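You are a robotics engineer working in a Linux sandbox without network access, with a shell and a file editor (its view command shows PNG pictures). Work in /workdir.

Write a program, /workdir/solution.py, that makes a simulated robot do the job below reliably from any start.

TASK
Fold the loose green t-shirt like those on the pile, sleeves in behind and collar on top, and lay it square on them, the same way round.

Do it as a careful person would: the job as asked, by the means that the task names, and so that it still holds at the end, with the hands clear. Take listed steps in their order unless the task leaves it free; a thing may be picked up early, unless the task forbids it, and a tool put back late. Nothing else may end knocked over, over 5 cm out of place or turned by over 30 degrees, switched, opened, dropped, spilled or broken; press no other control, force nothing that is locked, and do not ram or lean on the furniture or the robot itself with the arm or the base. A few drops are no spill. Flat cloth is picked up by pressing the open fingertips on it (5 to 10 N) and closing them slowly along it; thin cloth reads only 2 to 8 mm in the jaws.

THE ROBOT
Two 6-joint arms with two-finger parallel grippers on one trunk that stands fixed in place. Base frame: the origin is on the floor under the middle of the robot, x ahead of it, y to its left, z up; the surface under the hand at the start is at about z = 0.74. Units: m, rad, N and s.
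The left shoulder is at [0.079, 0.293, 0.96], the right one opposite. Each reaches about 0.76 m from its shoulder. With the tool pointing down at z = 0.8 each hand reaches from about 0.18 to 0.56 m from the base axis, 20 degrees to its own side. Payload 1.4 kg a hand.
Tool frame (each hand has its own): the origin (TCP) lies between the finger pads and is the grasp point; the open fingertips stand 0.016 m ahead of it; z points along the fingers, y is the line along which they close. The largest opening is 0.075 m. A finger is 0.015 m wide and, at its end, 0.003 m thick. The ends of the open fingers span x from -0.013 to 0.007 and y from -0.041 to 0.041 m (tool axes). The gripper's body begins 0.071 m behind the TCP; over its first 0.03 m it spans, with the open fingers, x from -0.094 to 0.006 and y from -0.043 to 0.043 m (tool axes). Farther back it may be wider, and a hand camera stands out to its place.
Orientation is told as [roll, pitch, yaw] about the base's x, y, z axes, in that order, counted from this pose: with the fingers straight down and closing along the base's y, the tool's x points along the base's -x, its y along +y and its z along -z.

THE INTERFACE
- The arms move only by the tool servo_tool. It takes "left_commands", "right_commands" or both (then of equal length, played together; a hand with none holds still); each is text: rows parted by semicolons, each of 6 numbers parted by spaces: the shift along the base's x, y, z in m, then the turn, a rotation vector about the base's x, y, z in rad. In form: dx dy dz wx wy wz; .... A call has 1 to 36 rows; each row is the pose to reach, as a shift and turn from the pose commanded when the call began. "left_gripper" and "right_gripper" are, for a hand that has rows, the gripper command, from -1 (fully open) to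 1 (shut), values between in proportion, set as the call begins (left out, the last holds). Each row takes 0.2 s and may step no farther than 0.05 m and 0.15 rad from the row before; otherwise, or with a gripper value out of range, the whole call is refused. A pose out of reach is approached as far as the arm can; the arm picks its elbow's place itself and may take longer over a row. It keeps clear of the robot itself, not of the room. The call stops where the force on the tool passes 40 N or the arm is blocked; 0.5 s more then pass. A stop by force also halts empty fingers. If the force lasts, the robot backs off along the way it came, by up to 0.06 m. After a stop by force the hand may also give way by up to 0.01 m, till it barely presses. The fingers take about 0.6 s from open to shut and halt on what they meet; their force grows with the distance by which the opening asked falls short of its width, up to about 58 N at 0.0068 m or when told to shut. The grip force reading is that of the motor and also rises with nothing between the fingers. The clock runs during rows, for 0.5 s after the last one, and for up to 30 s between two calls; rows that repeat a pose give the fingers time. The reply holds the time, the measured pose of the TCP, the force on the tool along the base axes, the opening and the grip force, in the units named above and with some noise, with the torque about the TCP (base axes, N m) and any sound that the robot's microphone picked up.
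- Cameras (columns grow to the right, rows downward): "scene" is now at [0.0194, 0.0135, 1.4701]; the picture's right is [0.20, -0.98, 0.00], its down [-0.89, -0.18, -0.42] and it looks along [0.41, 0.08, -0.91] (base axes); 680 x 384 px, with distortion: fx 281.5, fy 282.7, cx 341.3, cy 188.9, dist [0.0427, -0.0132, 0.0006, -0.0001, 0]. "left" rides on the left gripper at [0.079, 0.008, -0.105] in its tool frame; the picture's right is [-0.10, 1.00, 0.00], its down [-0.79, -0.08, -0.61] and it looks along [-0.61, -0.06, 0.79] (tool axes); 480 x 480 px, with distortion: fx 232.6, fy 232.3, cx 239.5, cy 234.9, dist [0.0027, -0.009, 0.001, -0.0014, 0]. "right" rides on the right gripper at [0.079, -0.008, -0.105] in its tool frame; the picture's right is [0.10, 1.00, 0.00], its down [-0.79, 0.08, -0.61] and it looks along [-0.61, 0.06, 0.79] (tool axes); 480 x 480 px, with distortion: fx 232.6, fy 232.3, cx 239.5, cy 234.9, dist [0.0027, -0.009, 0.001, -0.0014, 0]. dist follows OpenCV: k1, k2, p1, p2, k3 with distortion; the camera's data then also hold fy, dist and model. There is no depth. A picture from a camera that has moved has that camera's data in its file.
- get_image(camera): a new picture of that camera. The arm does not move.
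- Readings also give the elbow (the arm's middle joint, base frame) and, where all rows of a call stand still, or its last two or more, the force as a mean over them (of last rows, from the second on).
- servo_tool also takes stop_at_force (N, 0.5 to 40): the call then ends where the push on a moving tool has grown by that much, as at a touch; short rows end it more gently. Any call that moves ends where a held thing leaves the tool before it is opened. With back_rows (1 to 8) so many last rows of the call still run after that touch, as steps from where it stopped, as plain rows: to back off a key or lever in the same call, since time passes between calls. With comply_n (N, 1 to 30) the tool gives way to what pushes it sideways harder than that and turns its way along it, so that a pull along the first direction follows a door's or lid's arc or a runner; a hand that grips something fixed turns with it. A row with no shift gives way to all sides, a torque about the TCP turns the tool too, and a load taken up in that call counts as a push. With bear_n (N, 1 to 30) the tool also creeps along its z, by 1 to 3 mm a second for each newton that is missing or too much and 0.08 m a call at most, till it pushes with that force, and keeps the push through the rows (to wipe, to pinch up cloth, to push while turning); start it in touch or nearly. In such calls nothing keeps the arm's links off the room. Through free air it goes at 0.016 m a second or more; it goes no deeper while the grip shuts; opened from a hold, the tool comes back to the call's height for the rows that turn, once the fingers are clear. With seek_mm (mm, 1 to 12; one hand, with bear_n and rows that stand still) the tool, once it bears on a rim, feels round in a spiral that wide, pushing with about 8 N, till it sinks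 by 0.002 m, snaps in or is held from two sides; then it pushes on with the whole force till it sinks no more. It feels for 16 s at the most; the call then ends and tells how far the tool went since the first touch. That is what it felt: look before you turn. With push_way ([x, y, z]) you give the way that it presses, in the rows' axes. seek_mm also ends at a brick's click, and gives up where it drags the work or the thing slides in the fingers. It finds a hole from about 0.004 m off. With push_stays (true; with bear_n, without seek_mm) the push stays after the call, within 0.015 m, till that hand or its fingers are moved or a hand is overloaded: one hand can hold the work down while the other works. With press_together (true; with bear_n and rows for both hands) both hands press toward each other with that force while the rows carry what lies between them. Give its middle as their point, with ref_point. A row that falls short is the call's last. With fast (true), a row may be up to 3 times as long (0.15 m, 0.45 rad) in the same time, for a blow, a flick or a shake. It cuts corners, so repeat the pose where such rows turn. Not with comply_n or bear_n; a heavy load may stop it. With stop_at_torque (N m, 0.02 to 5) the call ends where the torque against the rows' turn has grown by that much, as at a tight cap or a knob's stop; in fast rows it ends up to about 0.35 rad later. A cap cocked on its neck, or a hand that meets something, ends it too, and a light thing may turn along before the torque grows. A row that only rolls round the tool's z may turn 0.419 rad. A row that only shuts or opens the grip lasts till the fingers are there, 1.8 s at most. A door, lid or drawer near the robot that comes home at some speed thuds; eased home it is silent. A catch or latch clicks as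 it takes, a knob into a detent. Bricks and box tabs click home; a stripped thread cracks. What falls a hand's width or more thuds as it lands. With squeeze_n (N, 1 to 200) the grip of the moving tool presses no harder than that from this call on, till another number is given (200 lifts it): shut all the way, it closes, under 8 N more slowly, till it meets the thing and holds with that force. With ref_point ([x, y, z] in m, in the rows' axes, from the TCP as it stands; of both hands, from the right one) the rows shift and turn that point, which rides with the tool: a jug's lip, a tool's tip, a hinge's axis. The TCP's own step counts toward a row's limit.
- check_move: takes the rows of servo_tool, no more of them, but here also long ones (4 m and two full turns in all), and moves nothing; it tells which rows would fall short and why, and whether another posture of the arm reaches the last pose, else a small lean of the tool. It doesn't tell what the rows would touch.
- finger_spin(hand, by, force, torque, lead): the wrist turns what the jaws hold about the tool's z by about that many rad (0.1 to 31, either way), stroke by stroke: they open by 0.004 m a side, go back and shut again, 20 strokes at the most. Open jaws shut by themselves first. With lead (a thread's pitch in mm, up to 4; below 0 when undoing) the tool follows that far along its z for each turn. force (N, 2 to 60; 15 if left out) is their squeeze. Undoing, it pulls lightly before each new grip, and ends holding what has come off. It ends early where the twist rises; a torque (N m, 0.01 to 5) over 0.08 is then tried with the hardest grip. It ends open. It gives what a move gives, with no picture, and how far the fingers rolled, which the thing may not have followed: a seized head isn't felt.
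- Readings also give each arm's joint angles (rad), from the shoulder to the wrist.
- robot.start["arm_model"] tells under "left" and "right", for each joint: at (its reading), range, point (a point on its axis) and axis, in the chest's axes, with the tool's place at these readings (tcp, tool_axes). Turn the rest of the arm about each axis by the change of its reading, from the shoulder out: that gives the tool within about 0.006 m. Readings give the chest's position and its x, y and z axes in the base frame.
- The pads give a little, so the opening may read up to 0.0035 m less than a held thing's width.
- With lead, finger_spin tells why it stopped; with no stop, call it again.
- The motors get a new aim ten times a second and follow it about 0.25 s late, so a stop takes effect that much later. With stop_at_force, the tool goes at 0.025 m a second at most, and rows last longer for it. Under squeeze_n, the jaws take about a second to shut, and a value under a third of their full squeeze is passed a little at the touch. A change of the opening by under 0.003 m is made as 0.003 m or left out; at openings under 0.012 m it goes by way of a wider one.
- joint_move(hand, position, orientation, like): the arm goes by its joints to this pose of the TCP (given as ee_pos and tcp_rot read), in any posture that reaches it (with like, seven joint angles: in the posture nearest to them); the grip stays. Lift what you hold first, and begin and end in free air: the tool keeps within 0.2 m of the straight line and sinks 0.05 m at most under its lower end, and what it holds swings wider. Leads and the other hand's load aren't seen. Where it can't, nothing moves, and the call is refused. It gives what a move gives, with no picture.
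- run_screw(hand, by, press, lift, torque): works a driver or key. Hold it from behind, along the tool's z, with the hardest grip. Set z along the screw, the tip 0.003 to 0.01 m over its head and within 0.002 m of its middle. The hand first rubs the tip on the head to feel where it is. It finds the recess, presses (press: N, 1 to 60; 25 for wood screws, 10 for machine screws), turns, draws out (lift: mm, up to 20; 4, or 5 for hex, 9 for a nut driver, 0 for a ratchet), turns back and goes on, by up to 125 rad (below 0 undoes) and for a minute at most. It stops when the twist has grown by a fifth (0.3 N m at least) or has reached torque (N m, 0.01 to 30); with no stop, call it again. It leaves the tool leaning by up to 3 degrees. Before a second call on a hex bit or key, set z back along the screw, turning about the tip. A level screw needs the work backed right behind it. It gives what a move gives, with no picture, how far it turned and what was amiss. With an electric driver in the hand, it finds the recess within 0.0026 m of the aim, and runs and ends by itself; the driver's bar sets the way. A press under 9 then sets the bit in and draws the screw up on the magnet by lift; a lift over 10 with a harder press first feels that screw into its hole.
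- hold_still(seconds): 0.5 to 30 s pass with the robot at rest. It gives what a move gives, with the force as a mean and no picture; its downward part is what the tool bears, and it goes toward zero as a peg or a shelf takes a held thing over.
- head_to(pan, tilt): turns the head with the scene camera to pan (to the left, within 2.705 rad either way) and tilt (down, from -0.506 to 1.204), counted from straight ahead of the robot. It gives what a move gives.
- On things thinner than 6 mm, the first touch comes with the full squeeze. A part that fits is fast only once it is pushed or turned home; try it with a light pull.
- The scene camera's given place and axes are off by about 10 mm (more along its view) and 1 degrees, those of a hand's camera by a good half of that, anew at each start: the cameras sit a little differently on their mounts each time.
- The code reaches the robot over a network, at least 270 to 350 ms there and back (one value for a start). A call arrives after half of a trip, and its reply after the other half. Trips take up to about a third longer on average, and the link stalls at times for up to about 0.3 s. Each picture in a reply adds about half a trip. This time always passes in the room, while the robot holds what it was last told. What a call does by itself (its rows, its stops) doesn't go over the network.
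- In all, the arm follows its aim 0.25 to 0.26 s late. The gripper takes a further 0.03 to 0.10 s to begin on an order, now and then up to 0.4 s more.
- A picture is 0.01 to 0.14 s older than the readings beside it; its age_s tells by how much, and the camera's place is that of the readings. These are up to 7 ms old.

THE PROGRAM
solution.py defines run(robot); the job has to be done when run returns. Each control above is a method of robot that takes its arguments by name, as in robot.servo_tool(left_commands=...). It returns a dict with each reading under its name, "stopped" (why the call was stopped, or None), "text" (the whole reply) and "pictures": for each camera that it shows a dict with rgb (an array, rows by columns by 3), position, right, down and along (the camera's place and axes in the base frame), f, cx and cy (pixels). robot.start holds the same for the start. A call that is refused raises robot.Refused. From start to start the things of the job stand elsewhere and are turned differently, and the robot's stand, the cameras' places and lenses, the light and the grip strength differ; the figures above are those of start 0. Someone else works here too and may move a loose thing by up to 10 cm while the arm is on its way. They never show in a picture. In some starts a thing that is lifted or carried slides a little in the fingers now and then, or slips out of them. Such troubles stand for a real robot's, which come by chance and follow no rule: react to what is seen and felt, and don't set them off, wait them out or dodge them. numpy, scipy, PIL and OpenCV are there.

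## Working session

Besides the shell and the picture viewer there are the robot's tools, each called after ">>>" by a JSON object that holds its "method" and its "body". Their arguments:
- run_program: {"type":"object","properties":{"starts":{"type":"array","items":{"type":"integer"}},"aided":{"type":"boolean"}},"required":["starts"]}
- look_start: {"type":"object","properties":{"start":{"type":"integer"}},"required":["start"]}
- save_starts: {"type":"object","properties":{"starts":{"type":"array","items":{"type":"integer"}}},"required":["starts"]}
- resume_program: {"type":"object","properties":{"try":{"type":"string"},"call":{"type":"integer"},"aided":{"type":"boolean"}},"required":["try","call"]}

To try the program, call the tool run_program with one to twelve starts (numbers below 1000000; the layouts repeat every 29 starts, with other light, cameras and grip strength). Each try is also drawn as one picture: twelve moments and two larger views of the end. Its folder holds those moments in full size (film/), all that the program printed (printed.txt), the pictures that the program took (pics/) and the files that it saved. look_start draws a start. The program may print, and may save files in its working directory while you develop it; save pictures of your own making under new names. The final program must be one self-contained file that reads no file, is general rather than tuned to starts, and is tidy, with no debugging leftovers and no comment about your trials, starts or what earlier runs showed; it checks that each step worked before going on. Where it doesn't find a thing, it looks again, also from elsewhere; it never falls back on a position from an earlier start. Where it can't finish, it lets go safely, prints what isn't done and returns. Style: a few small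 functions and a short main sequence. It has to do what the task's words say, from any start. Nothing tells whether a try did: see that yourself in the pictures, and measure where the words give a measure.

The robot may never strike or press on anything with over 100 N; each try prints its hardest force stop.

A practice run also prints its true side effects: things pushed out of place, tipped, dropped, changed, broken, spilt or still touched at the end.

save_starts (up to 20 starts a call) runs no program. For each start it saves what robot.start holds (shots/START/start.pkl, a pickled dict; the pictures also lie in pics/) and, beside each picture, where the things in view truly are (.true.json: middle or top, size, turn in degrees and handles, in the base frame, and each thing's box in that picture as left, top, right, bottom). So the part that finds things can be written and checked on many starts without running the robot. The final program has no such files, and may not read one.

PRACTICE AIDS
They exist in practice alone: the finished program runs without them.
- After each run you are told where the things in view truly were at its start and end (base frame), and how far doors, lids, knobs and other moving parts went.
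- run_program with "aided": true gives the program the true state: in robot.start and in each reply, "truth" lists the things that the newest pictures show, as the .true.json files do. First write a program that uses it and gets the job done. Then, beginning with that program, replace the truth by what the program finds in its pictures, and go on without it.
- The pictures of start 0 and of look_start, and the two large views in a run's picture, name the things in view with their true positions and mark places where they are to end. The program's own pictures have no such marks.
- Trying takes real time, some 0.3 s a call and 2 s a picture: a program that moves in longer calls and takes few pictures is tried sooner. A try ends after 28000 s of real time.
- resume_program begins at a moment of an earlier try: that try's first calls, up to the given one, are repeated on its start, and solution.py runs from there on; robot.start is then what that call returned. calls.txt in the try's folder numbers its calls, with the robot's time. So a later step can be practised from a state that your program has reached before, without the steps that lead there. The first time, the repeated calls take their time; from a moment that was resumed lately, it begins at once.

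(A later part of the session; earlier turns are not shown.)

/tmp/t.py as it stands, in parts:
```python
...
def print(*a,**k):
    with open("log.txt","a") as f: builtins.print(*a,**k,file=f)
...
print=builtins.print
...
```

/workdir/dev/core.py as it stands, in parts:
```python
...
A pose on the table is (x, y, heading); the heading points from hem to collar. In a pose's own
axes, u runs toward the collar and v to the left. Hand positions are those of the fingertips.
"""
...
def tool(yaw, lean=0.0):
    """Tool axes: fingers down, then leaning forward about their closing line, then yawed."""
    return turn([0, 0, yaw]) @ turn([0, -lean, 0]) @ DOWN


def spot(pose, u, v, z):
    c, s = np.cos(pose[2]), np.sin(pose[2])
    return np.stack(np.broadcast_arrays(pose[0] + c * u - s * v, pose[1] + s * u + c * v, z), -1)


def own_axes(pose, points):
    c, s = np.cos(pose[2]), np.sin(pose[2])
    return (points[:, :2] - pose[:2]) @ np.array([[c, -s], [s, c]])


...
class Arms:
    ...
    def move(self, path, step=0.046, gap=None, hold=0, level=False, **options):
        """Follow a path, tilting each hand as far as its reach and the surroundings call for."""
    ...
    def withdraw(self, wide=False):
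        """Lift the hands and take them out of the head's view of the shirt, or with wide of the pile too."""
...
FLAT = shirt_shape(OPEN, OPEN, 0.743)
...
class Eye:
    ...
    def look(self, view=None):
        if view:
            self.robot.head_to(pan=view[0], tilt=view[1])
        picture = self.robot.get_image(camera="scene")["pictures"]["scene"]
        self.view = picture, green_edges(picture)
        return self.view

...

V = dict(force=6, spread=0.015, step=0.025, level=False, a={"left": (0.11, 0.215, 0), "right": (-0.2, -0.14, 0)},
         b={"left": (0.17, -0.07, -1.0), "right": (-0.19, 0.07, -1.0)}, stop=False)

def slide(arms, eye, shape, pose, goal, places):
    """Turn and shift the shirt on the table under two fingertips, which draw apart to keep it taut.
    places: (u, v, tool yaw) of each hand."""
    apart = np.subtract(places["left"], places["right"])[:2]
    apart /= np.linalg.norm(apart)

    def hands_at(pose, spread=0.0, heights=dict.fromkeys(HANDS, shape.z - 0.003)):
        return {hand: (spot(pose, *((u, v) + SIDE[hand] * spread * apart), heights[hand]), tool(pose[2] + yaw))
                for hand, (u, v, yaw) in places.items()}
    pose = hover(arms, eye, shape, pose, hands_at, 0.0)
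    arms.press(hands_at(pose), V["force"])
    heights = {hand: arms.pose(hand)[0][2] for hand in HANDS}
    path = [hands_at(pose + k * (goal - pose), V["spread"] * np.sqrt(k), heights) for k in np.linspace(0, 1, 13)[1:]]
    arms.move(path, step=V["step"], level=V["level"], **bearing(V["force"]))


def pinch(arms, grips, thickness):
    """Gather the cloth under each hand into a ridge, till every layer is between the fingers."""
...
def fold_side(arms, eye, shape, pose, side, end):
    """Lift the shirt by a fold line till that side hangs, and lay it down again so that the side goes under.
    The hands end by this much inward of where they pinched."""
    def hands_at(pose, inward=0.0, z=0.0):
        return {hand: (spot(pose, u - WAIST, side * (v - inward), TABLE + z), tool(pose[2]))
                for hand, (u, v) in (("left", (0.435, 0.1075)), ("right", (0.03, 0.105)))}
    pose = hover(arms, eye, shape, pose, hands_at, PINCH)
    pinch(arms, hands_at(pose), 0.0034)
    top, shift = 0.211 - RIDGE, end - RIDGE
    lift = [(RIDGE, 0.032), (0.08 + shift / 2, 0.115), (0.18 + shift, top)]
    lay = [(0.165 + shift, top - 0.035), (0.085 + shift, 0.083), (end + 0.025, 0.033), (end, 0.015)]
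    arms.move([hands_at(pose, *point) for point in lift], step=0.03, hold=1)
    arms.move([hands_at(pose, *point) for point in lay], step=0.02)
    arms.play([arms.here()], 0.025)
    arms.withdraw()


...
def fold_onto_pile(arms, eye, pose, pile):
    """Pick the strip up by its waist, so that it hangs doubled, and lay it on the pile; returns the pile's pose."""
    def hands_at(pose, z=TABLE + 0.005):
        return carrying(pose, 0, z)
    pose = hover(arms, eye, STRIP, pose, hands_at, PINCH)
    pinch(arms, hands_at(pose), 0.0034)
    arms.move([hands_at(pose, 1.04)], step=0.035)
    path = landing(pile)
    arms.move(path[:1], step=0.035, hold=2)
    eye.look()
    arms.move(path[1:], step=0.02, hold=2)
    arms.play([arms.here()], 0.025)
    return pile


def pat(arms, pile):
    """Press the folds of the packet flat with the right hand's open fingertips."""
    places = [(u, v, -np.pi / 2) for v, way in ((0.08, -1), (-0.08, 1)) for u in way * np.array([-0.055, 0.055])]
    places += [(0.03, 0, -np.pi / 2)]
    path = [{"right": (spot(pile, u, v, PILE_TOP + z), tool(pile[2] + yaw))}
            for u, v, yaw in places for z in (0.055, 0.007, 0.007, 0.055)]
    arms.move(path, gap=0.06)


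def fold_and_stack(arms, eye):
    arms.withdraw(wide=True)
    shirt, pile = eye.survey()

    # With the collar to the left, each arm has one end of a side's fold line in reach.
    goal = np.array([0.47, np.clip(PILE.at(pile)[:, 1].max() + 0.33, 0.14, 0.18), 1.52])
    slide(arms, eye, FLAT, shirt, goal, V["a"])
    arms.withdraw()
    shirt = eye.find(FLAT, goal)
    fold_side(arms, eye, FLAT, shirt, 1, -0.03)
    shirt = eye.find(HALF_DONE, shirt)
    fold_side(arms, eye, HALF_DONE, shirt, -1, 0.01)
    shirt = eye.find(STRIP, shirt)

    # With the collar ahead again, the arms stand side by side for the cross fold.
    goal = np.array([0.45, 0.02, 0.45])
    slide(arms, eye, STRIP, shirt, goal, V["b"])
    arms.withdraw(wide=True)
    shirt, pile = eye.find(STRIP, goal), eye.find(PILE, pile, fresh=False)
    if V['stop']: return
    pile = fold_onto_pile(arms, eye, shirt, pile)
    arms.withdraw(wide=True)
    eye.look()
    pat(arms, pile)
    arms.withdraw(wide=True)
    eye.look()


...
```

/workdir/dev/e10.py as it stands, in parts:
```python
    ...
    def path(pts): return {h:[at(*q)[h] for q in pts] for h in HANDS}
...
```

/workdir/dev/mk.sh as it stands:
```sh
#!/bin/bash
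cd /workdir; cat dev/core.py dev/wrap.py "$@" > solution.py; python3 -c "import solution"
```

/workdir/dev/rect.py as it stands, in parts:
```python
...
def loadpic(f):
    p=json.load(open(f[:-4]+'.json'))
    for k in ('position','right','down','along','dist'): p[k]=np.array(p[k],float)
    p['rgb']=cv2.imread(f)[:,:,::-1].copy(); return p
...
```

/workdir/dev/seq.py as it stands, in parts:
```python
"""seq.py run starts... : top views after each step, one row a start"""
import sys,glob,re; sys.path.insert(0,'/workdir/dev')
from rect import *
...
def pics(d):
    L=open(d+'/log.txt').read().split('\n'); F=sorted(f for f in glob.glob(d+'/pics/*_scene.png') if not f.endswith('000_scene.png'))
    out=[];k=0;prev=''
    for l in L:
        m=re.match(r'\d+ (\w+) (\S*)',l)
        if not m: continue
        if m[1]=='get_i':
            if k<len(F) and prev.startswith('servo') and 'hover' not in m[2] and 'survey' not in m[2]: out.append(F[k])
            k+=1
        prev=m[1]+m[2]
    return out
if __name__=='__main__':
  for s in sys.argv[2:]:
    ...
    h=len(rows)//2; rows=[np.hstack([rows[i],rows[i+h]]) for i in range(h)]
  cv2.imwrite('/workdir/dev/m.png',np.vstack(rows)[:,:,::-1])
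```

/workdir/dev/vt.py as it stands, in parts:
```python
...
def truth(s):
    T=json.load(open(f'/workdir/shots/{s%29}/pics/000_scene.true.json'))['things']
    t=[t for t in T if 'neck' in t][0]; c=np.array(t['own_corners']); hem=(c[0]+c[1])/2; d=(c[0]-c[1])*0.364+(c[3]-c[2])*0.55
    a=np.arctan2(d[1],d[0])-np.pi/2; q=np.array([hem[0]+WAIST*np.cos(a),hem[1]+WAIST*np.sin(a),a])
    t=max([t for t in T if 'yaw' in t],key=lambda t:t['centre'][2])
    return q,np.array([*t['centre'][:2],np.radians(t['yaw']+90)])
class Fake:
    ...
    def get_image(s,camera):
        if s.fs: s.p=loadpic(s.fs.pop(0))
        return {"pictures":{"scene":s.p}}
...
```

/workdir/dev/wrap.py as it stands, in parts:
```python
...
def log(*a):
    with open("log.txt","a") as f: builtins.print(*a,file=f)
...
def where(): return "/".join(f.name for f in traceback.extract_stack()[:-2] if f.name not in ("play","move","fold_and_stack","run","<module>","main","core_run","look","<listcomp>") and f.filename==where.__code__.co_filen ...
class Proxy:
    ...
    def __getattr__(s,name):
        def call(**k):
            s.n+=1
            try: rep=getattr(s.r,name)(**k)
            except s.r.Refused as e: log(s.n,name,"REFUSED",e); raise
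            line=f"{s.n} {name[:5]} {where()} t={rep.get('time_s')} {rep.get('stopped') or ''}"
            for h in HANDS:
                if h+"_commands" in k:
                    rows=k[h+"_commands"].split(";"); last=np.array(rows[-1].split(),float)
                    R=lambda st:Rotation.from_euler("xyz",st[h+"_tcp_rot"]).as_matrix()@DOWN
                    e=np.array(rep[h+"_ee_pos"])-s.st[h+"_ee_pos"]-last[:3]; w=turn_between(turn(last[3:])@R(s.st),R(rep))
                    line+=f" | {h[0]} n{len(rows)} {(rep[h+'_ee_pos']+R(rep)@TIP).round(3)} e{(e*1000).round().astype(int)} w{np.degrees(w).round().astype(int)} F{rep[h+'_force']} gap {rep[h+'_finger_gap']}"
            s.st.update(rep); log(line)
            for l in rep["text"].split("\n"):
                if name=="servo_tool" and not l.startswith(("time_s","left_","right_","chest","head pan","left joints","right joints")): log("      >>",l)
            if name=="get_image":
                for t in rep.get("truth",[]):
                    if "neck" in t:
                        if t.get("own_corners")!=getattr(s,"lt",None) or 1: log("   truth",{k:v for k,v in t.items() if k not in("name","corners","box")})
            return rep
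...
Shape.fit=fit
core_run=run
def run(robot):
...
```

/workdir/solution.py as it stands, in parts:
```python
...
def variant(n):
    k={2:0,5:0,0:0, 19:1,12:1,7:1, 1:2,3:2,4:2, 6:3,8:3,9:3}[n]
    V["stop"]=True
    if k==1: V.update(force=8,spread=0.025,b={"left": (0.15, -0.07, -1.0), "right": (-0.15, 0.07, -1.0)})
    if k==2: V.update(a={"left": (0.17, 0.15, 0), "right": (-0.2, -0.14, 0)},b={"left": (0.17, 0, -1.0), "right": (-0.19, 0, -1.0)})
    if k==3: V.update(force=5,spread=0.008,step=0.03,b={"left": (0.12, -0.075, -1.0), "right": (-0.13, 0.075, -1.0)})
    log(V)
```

```bash
cd /workdir; python3 - <<'E'
s=open('dev/core.py').read()
s=s.replace('''a={"left": (0.11, 0.215, 0), "right": (-0.2, -0.14, 0)},
         b={"left": (0.17, -0.07, -1.0), "right": (-0.19, 0.07, -1.0)}, stop=False)''','''a={"left": (0.17, 0.15, 0), "right": (-0.2, -0.14, 0)},
         b={"left": (0.17, 0, -1.0), "right": (-0.19, 0, -1.0)}, stop=False, spread2=0.005, end=0.01, need=0.002)


def snap(arms, *cameras):
    pass''')
s=s.replace('V["spread"] * np.sqrt(k)','V["spread" if shape is FLAT else "spread2"] * np.sqrt(k)')
s=s.replace("pinch(arms, hands_at(pose), 0.0034)","pinch(arms, hands_at(pose), V['need'])")
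s=s.replace("shirt, -1, 0.01)","shirt, -1, V['end'])")
s=s.replace("for point in lift], step=0.03, hold=1)\n","for point in lift], step=0.03, hold=1)\n    snap(arms, 'right', 'left')\n")
s=s.replace("    arms.move([hands_at(pose, 1.04)], step=0.035)\n","    arms.move([hands_at(pose, 1.04)], step=0.035)\n    snap(arms, 'right', 'left')\n")
s=s.replace('''    pat(arms, pile)
    arms.withdraw(wide=True)
    eye.look()
''','''    pat(arms, pile)
    inspect(arms, pile)
    arms.withdraw(wide=True)
    eye.look()
''')
s=s.replace('''def snap(arms, *cameras):
    pass''','''def snap(arms, *cameras):
    pass


def inspect(arms, pile):
    pass''')
open('dev/core.py','w').write(s)
w=open('dev/wrap.py').read()
w=w.replace("core_run=run",'''def snap(arms,*cams):
    for c in cams: arms.robot.get_image(camera=c)
def inspect(arms,pile):
    for yaw,lean,u,v,z in ((-np.pi/2,-0.45,0,-0.0,0.93),(0,0,-0.07,0,0.9),(np.pi/2,-0.1,0,-0.04,0.9)):
        try: arms.move([{"right":(spot(pile,u,v,z),tool(pile[2]+yaw,lean))}],gap=0.074)
        except Trouble as e: log("inspect",e)
        snap(arms,"right")
core_run=run''')
w=w.replace('''line=f"{s.n} {name[:5]} {where()}''','''line=f"{s.n} {name[:5]}{'' if k.get('camera','scene')=='scene' else 'H'} {where()}''')
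open('dev/wrap.py','w').write(w)
E
sed -i "s/        prev=m\[1\]+m\[2\]/        if m[1]!='get_iH': prev=m[1]+m[2]/" dev/seq.py
cat > dev/var.py <<'E'
def variant(n):
    k=[2,5,0,19,12,7,1,3,4,6,8,9].index(n)
    V.update(spread2=(0,0.005,0.01)[k%3],end=(0.02,0.01,0.0,-0.015)[k//3])
    log(V)
E
python3 dev/ks.py 0 2 5 7 14 19; dev/mk.sh dev/var.py
```

```text
0 t 118 calls 38 cpu 1.1 ['34:fold_onto_pile:l c7 -5']
2 t 118 calls 39 cpu 1.1 []
5 t 119 calls 39 cpu 1.2 []
7 t 118 calls 39 cpu 1.1 []
14 t 125 calls 39 cpu 1.8 ['33:fold_onto_pile:l c17 -18']
19 t 120 calls 38 cpu 1.4 []
```

>>> {"method": "run_program", "body": {"starts": [2,5,0,19,12,7,1,3,4,6,8,9], "aided": true}}

```text
start 2: the program ran to its end; ended at 168 s after 73 calls; force stops 0; side effects: none; picture: runs/020_start2/film.png
truly, at the start (base frame, m): green t-shirt middle [0.479, 0.176, 0.742], its own corners (two of the hem, then the upper outer ends) [[0.191, 0.311, 0.742], [0.255, -0.049, 0.743], [0.652, -0.072, 0.743], [0.556, 0.469, 0.743]], the middle of its top edge [0.7, 0.216, 0.742], 100% lying open; folded green t-shirt middle [0.428, -0.303, 0.771], turned -77.0 degrees; folded green t-shirt middle [0.421, -0.299, 0.75], turned -79.0 degrees
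truly, at the end (base frame, m): green t-shirt middle [0.421, -0.3, 0.795], its own corners (two of the hem, then the upper outer ends) [[0.506, -0.231, 0.791], [0.55, -0.377, 0.786], [0.493, -0.287, 0.792], [0.461, -0.299, 0.788]], the middle of its top edge [0.527, -0.279, 0.783], 28% lying open; folded green t-shirt middle [0.428, -0.303, 0.771], turned -77.0 degrees; folded green t-shirt middle [0.421, -0.299, 0.75], turned -79.0 degrees

start 5: the program ran to its end; ended at 164 s after 73 calls; force stops 0; side effects: none; picture: runs/020_start5/film.png
truly, at the start (base frame, m): green t-shirt middle [0.555, 0.172, 0.742], its own corners (two of the hem, then the upper outer ends) [[0.329, 0.395, 0.742], [0.269, 0.036, 0.743], [0.634, -0.119, 0.743], [0.726, 0.422, 0.743]], the middle of its top edge [0.776, 0.135, 0.742], 100% lying open; folded green t-shirt middle [0.416, -0.337, 0.771], turned -77.0 degrees; folded green t-shirt middle [0.409, -0.333, 0.75], turned -80.0 degrees
truly, at the end (base frame, m): green t-shirt middle [0.427, -0.334, 0.788], its own corners (two of the hem, then the upper outer ends) [[0.456, -0.222, 0.793], [0.547, -0.415, 0.76], [0.497, -0.367, 0.789], [0.409, -0.218, 0.741]], the middle of its top edge [0.551, -0.345, 0.765], 33% lying open; folded green t-shirt middle [0.416, -0.337, 0.771], turned -77.0 degrees; folded green t-shirt middle [0.409, -0.333, 0.75], turned -80.0 degrees

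start 0: the program ran to its end; ended at 134 s after 61 calls; force stops 0; side effects: work shirt is still touched; picture: runs/020_start0/film.png
truly, at the start (base frame, m): green t-shirt middle [0.451, 0.04, 0.742], its own corners (two of the hem, then the upper outer ends) [[0.183, 0.209, 0.742], [0.201, -0.155, 0.743], [0.591, -0.227, 0.743], [0.564, 0.321, 0.743]], the middle of its top edge [0.675, 0.052, 0.742], 100% lying open; folded green t-shirt middle [0.274, -0.411, 0.771], turned -86.0 degrees; folded green t-shirt middle [0.268, -0.406, 0.75], turned -88.0 degrees
truly, at the end (base frame, m): green t-shirt middle [0.271, -0.429, 0.793], its own corners (two of the hem, then the upper outer ends) [[0.327, -0.336, 0.798], [0.363, -0.521, 0.744], [0.354, -0.468, 0.793], [0.328, -0.373, 0.804]], the middle of its top edge [0.397, -0.415, 0.781], 32% lying open; folded green t-shirt middle [0.274, -0.412, 0.771], turned -85.0 degrees; folded green t-shirt middle [0.268, -0.407, 0.75], turned -88.0 degrees
The shirt is not folded on the pile: a hand could not reach its place.

start 19: the program ran to its end; ended at 165 s after 71 calls; force stops 0; side effects: none; picture: runs/020_start19/film.png
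truly, at the start (base frame, m): green t-shirt middle [0.456, 0.066, 0.742], its own corners (two of the hem, then the upper outer ends) [[0.189, 0.238, 0.742], [0.204, -0.127, 0.743], [0.594, -0.203, 0.743], [0.571, 0.346, 0.743]], the middle of its top edge [0.68, 0.075, 0.742], 100% lying open; folded green t-shirt middle [0.378, -0.414, 0.771], turned -111.0 degrees; folded green t-shirt middle [0.374, -0.406, 0.75], turned -114.0 degrees
truly, at the end (base frame, m): green t-shirt middle [0.392, -0.389, 0.782], its own corners (two of the hem, then the upper outer ends) [[0.533, -0.329, 0.754], [0.441, -0.527, 0.785], [0.444, -0.391, 0.787], [0.48, -0.364, 0.781]], the middle of its top edge [0.501, -0.418, 0.758], 33% lying open; folded green t-shirt middle [0.347, -0.423, 0.771], turned -112.0 degrees; folded green t-shirt middle [0.37, -0.408, 0.75], turned -113.0 degrees

start 12: the program ran to its end; ended at 167 s after 72 calls; force stops 0; side effects: none; picture: runs/020_start12/film.png
truly, at the start (base frame, m): green t-shirt middle [0.519, 0.158, 0.742], its own corners (two of the hem, then the upper outer ends) [[0.236, 0.302, 0.742], [0.288, -0.059, 0.743], [0.684, -0.095, 0.743], [0.605, 0.448, 0.743]], the middle of its top edge [0.741, 0.19, 0.742], 100% lying open; folded green t-shirt middle [0.464, -0.288, 0.771], turned -107.0 degrees; folded green t-shirt middle [0.46, -0.281, 0.75], turned -109.0 degrees
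truly, at the end (base frame, m): green t-shirt middle [0.464, -0.287, 0.794], its own corners (two of the hem, then the upper outer ends) [[0.553, -0.265, 0.803], [0.548, -0.382, 0.787], [0.518, -0.308, 0.801], [0.511, -0.27, 0.801]], the middle of its top edge [0.578, -0.318, 0.781], 31% lying open; folded green t-shirt middle [0.464, -0.288, 0.771], turned -107.0 degrees

start 7: the program ran to its end; ended at 164 s after 72 calls; force stops 0; side effects: none; picture: runs/020_start7/film.png
truly, at the start (base frame, m): green t-shirt middle [0.555, 0.085, 0.742], its own corners (two of the hem, then the upper outer ends) [[0.284, 0.251, 0.742], [0.307, -0.113, 0.743], [0.699, -0.181, 0.743], [0.664, 0.367, 0.743]], the middle of its top edge [0.779, 0.099, 0.742], 100% lying open; folded green t-shirt middle [0.423, -0.335, 0.771], turned -77.0 degrees; folded green t-shirt middle [0.416, -0.331, 0.75], turned -80.0 degrees
truly, at the end (base frame, m): green t-shirt middle [0.43, -0.341, 0.792], its own corners (two of the hem, then the upper outer ends) [[0.522, -0.232, 0.781], [0.523, -0.427, 0.753], [0.519, -0.367, 0.784], [0.468, -0.327, 0.8]], the middle of its top edge [0.548, -0.308, 0.771], 32% lying open; folded green t-shirt middle [0.423, -0.336, 0.771], turned -77.0 degrees; folded green t-shirt middle [0.416, -0.331, 0.75], turned -80.0 degrees

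start 1: the program ran to its end; ended at 172 s after 72 calls; force stops 0; side effects: none; picture: runs/020_start1/film.png
truly, at the start (base frame, m): green t-shirt middle [0.553, 0.142, 0.742], its own corners (two of the hem, then the upper outer ends) [[0.28, 0.304, 0.742], [0.308, -0.06, 0.743], [0.7, -0.122, 0.743], [0.659, 0.425, 0.743]], the middle of its top edge [0.776, 0.158, 0.742], 100% lying open; folded green t-shirt middle [0.444, -0.317, 0.771], turned -94.0 degrees; folded green t-shirt middle [0.438, -0.311, 0.75], turned -97.0 degrees
truly, at the end (base frame, m): green t-shirt middle [0.448, -0.326, 0.79], its own corners (two of the hem, then the upper outer ends) [[0.544, -0.272, 0.79], [0.523, -0.42, 0.783], [0.532, -0.381, 0.782], [0.529, -0.303, 0.789]], the middle of its top edge [0.575, -0.329, 0.765], 34% lying open; folded green t-shirt middle [0.444, -0.317, 0.771], turned -94.0 degrees; folded green t-shirt middle [0.438, -0.311, 0.75], turned -97.0 degrees

start 3: the program ran to its end; ended at 174 s after 73 calls; force stops 0; side effects: none; picture: runs/020_start3/film.png
truly, at the start (base frame, m): green t-shirt middle [0.448, 0.156, 0.742], its own corners (two of the hem, then the upper outer ends) [[0.181, 0.327, 0.742], [0.197, -0.037, 0.743], [0.587, -0.112, 0.743], [0.563, 0.436, 0.743]], the middle of its top edge [0.672, 0.166, 0.742], 100% lying open; folded green t-shirt middle [0.418, -0.345, 0.771], turned -89.0 degrees; folded green t-shirt middle [0.412, -0.339, 0.75], turned -91.0 degrees
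truly, at the end (base frame, m): green t-shirt middle [0.414, -0.351, 0.794], its own corners (two of the hem, then the upper outer ends) [[0.506, -0.252, 0.795], [0.519, -0.458, 0.754], [0.481, -0.36, 0.789], [0.462, -0.33, 0.79]], the middle of its top edge [0.526, -0.354, 0.784], 30% lying open; folded green t-shirt middle [0.418, -0.345, 0.771], turned -89.0 degrees; folded green t-shirt middle [0.412, -0.339, 0.75], turned -91.0 degrees

start 4: the program ran to its end; ended at 169 s after 72 calls; force stops 0; side effects: none; picture: runs/020_start4/film.png
truly, at the start (base frame, m): green t-shirt middle [0.513, -0.018, 0.742], its own corners (two of the hem, then the upper outer ends) [[0.248, 0.156, 0.742], [0.259, -0.208, 0.743], [0.648, -0.288, 0.743], [0.631, 0.26, 0.743]], the middle of its top edge [0.737, -0.011, 0.742], 100% lying open; folded green t-shirt middle [0.427, -0.472, 0.771], turned -69.0 degrees; folded green t-shirt middle [0.419, -0.469, 0.75], turned -71.0 degrees
truly, at the end (base frame, m): green t-shirt middle [0.42, -0.457, 0.792], its own corners (two of the hem, then the upper outer ends) [[0.485, -0.338, 0.78], [0.559, -0.531, 0.789], [0.505, -0.465, 0.783], [0.449, -0.428, 0.786]], the middle of its top edge [0.533, -0.4, 0.772], 32% lying open; folded green t-shirt middle [0.426, -0.473, 0.771], turned -69.0 degrees; folded green t-shirt middle [0.419, -0.469, 0.75], turned -71.0 degrees

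start 6: the program ran to its end; ended at 110 s after 53 calls; force stops 0; side effects: none; picture: runs/020_start6/film.png
truly, at the start (base frame, m): green t-shirt middle [0.486, 0.037, 0.742], its own corners (two of the hem, then the upper outer ends) [[0.193, 0.158, 0.742], [0.272, -0.198, 0.743], [0.669, -0.203, 0.743], [0.55, 0.332, 0.743]], the middle of its top edge [0.704, 0.086, 0.742], 100% lying open; folded green t-shirt middle [0.365, -0.396, 0.771], turned -60.0 degrees; folded green t-shirt middle [0.357, -0.394, 0.75], turned -63.0 degrees
truly, at the end (base frame, m): green t-shirt middle [0.417, 0.155, 0.746], its own corners (two of the hem, then the upper outer ends) [[0.259, -0.074, 0.742], [0.377, -0.087, 0.741], [0.441, 0.31, 0.741], [0.436, 0.279, 0.741]], the middle of its top edge [0.479, 0.362, 0.742], 62% lying open; folded green t-shirt middle [0.365, -0.396, 0.771], turned -60.0 degrees; folded green t-shirt middle [0.357, -0.394, 0.75], turned -63.0 degrees
The shirt is not folded on the pile: the shirt does not stay in its place.

start 8: the program ran to its end; ended at 144 s after 70 calls; force stops 0; side effects: none; picture: runs/020_start8/film.png
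truly, at the start (base frame, m): green t-shirt middle [0.469, 0.054, 0.742], its own corners (two of the hem, then the upper outer ends) [[0.215, 0.243, 0.742], [0.204, -0.121, 0.743], [0.588, -0.224, 0.743], [0.604, 0.324, 0.743]], the middle of its top edge [0.693, 0.047, 0.742], 100% lying open; folded green t-shirt middle [0.398, -0.412, 0.771], turned -60.0 degrees; folded green t-shirt middle [0.39, -0.41, 0.75], turned -63.0 degrees
truly, at the end (base frame, m): green t-shirt middle [0.413, -0.415, 0.792], its own corners (two of the hem, then the upper outer ends) [[0.456, -0.324, 0.786], [0.532, -0.474, 0.751], [0.491, -0.42, 0.788], [0.467, -0.363, 0.8]], the middle of its top edge [0.517, -0.361, 0.766], 31% lying open; folded green t-shirt middle [0.398, -0.413, 0.771], turned -60.0 degrees; folded green t-shirt middle [0.39, -0.411, 0.75], turned -63.0 degrees
The shirt is not folded on the pile: a hand could not reach its place.

start 9: the program ran to its end; ended at 167 s after 79 calls; force stops 0; side effects: none; picture: runs/020_start9/film.png
truly, at the start (base frame, m): green t-shirt middle [0.465, 0.067, 0.742], its own corners (two of the hem, then the upper outer ends) [[0.187, 0.22, 0.742], [0.227, -0.143, 0.743], [0.621, -0.192, 0.743], [0.561, 0.354, 0.743]], the middle of its top edge [0.688, 0.092, 0.742], 100% lying open; folded green t-shirt middle [0.316, -0.299, 0.771], turned -95.0 degrees; folded green t-shirt middle [0.311, -0.293, 0.75], turned -97.0 degrees
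truly, at the end (base frame, m): green t-shirt middle [0.312, -0.285, 0.79], its own corners (two of the hem, then the upper outer ends) [[0.405, -0.252, 0.793], [0.363, -0.415, 0.779], [0.358, -0.303, 0.786], [0.342, -0.186, 0.741]], the middle of its top edge [0.44, -0.325, 0.779], 33% lying open; folded green t-shirt middle [0.316, -0.299, 0.771], turned -95.0 degrees; folded green t-shirt middle [0.311, -0.293, 0.75], turned -97.0 degrees
```

```bash
cd /workdir; python3 dev/seq.py 20 2 5 0 19 12 7 1 3 4 6 8 9; cp dev/m.png dev/m1.png; cat > dev/fin.py <<'E'
"""fin.py run starts... : the end state in the pile's axes (scene view at z=.79 and hand views), plus truth in pile axes"""
import sys,glob,re,ast; sys.path.insert(0,'/workdir/dev')
from rect import *
import core,vt
def pileview(f,pile,z,res=0.001,half=0.17):
    p=loadpic(f); n=int(2*half/res); g=half-(np.arange(n)+.5)*res; U,V=np.meshgrid(g,g,indexing='ij')
    P=core.spot(pile,U,V,z).reshape(-1,3); A=np.array([p['right'],p['down'],p['along']]); C=(P-p['position'])@A.T; C[:,2]=np.maximum(C[:,2],1e-3)
    K=np.array([[p['f'],0,p['cx']],[0,p['fy'],p['cy']],[0,0,1]]); px=cv2.projectPoints(C,np.zeros(3),np.zeros(3),K,np.array(p['dist'],float))[0].reshape(n,n,2).astype(np.float32)
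    im=cv2.remap(p['rgb'],px[...,0],px[...,1],cv2.INTER_CUBIC); im=(255*(im/255.)**0.65).astype(np.uint8)
    return im
def last_truth(d):
    t=[l for l in open(d+'/log.txt') if l.startswith('   truth')]
    return ast.literal_eval(t[-1][9:])
if __name__=='__main__':
  run=int(sys.argv[1]); tiles=[]
  for s in sys.argv[2:]:
    d=f'/workdir/runs/{run:03d}_start{s}'; q,pile=vt.truth(int(s)); t=last_truth(d)
    o=lambda p:np.r_[core.own_axes(pile,np.array([p]))[0],p[2]-0.781]*1000
    f=lambda p:'(%4.0f %4.0f %3.0f)'%tuple(o(p))
    print(f'{s:>3} c',f(t['centre']),'top',round((t['top_z']-.781)*1000),'neck',f(t['neck']),'hem',f(t['own_corners'][0]),f(t['own_corners'][1]),'slv',f(t['own_corners'][3]),f(t['own_corners'][2]),t['lies_open'])
    H=sorted(glob.glob(d+'/pics/*_right.png'))[-3:]; S=sorted(glob.glob(d+'/pics/*_scene.png'))[-1]
    ims=[cv2.resize(pileview(S,pile,0.79),(320,320))]+[cv2.resize((255*(loadpic(h)['rgb'][:400,40:440]/255.)**0.65).astype(np.uint8),(320,320),interpolation=cv2.INTER_AREA) for h in (H[1:2]+H[2:3])]
    cv2.putText(ims[0],s,(5,315),0,0.6,(255,0,0),2); tiles.append(np.hstack(ims))
  if len(tiles)%2: tiles.append(tiles[0]*0)
  cv2.imwrite('/workdir/dev/m.png',np.vstack([np.hstack(tiles[i:i+2]) for i in range(0,len(tiles),2)])[:,:,::-1])
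E
python3 dev/fin.py 20 2 5 19 12 7 1 3 4 8 9;  for s in 2 5 0 19 12 7 1 3 4 6 8 9; do echo -n "$s: "; grep -E "pinch t" runs/020_start$s/log.txt | grep " n1 " | sed -E 's/^([0-9]+) .*t=([0-9.]+) /\1 /; s/ n1 [^F]*F\[[^]]*\] gap//g' | tr '\n' ';'; echo; done; grep -h ">>" runs/020_start*/log.txt
```

```text
  2 c (  -6    4  14) top 41 neck ( 102    1   2) hem (  92   53  10) ( 102 -100   5) slv (  33   -4   7) (  67    1  11) 0.28
  5 c (  11    0   7) top 36 neck ( 130  -38 -16) hem (  65  103  12) ( 110 -105 -21) slv (  20  118 -40) (  72  -47   8) 0.33
 19 c (   4   28   1) top 29 neck ( 116   40 -23) hem ( 114  135 -27) (  99  -83   4) slv (  77   83   0) (  53   45   6) 0.33
 12 c (  -0    1  13) top 38 neck ( 118    5   0) hem (  78   48  22) ( 108  -65   6) slv (  40   31  20) (  57   -3  20) 0.31
  7 c (   5   -7  11) top 32 neck ( 128   -2 -10) hem ( 120   78   0) (  77 -112 -28) slv (  46   -2  19) (  86  -53   3) 0.32
  1 c (   5   -9   9) top 32 neck ( 132   -3 -16) hem (  97   52   9) (  86  -97   2) slv (  84   20   8) (  92  -58   1) 0.34
  3 c (  -4   -6  13) top 36 neck ( 108  -11   3) hem (  90   91  14) (  99 -115 -27) slv (  44   14   9) (  63  -16   8) 0.3
  4 c (  -1   17  11) top 38 neck ( 125   29  -9) hem ( 102  104  -1) ( 102 -102   8) slv (  36   33   5) (  75  -21   2) 0.32
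  8 c ( 118  -12 145) top 274 neck ( 133  -21  26) hem ( 105   47  19) ( 105 -134  49) slv ( 119    9  74) ( 106  -57  73) 0.11
  9 c (  -5   14   9) top 46 neck ( 126  -15  -2) hem (  85   55  12) (  57 -111  -2) slv (  16  115 -40) (  42   -0   5) 0.33
2: 22  | l 0.0032 | r 0.004;34  | l 0.0034 | r 0.0049;54  | l 0.0067 | r 0.0041;
5: 22  | l 0.0068 | r 0.0054;34  | l 0.0046 | r 0.0036;54  | l 0.0032 | r 0.0068;
0: 22  | l 0.0041 | r 0.003;34  | l 0.0041 | r 0.003;53  | l 0.0081 | r 0.0059;
19: 22  | l 0.0042 | r 0.0054;34  | l 0.0032 | r 0.0043;53  | l 0.0067 | r 0.0061;
12: 22  | l 0.0057 | r 0.0057;34  | l 0.004 | r 0.0043;53  | l 0.0076 | r 0.0062;
7: 22  | l 0.0047 | r 0.0031;34  | l 0.0049 | r 0.007;53  | l 0.0076 | r 0.0068;
1: 22  | l 0.007 | r 0.003;34  | l 0.007 | r 0.0052;53  | l 0.0052 | r 0.0081;
3: 22  | l 0.0044 | r 0.0076;34  | l 0.0065 | r 0.0037;54  | l 0.006 | r 0.0054;
4: 22  | l 0.0051 | r 0.0055;34  | l 0.0032 | r 0.0051;54  | l 0.0063 | r 0.0068;
6: 22  | l 0.0044 | r 0.0035;34  | l 0.0039 | r 0.003;
8: 22  | l 0.0042 | r 0.0038;34  | l 0.0038 | r 0.0045;62  | l 0.0064 | r 0.009;
9: 22  | l 0.0032 | r 0.0038;34  | l 0.0034 | r 0.0036;60  | l 0.0034 | r 0.0066;
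      >> left hand out of reach, approached as far as the arm can: row 3 (row 3: the arm would meet the robot's body; short by 0.018 m and 0.105 rad)
      >> left hand out of reach, approached as far as the arm can: row 6 (row 6: the arm would meet the robot's body; short by 0.032 m and 0.07 rad)
```

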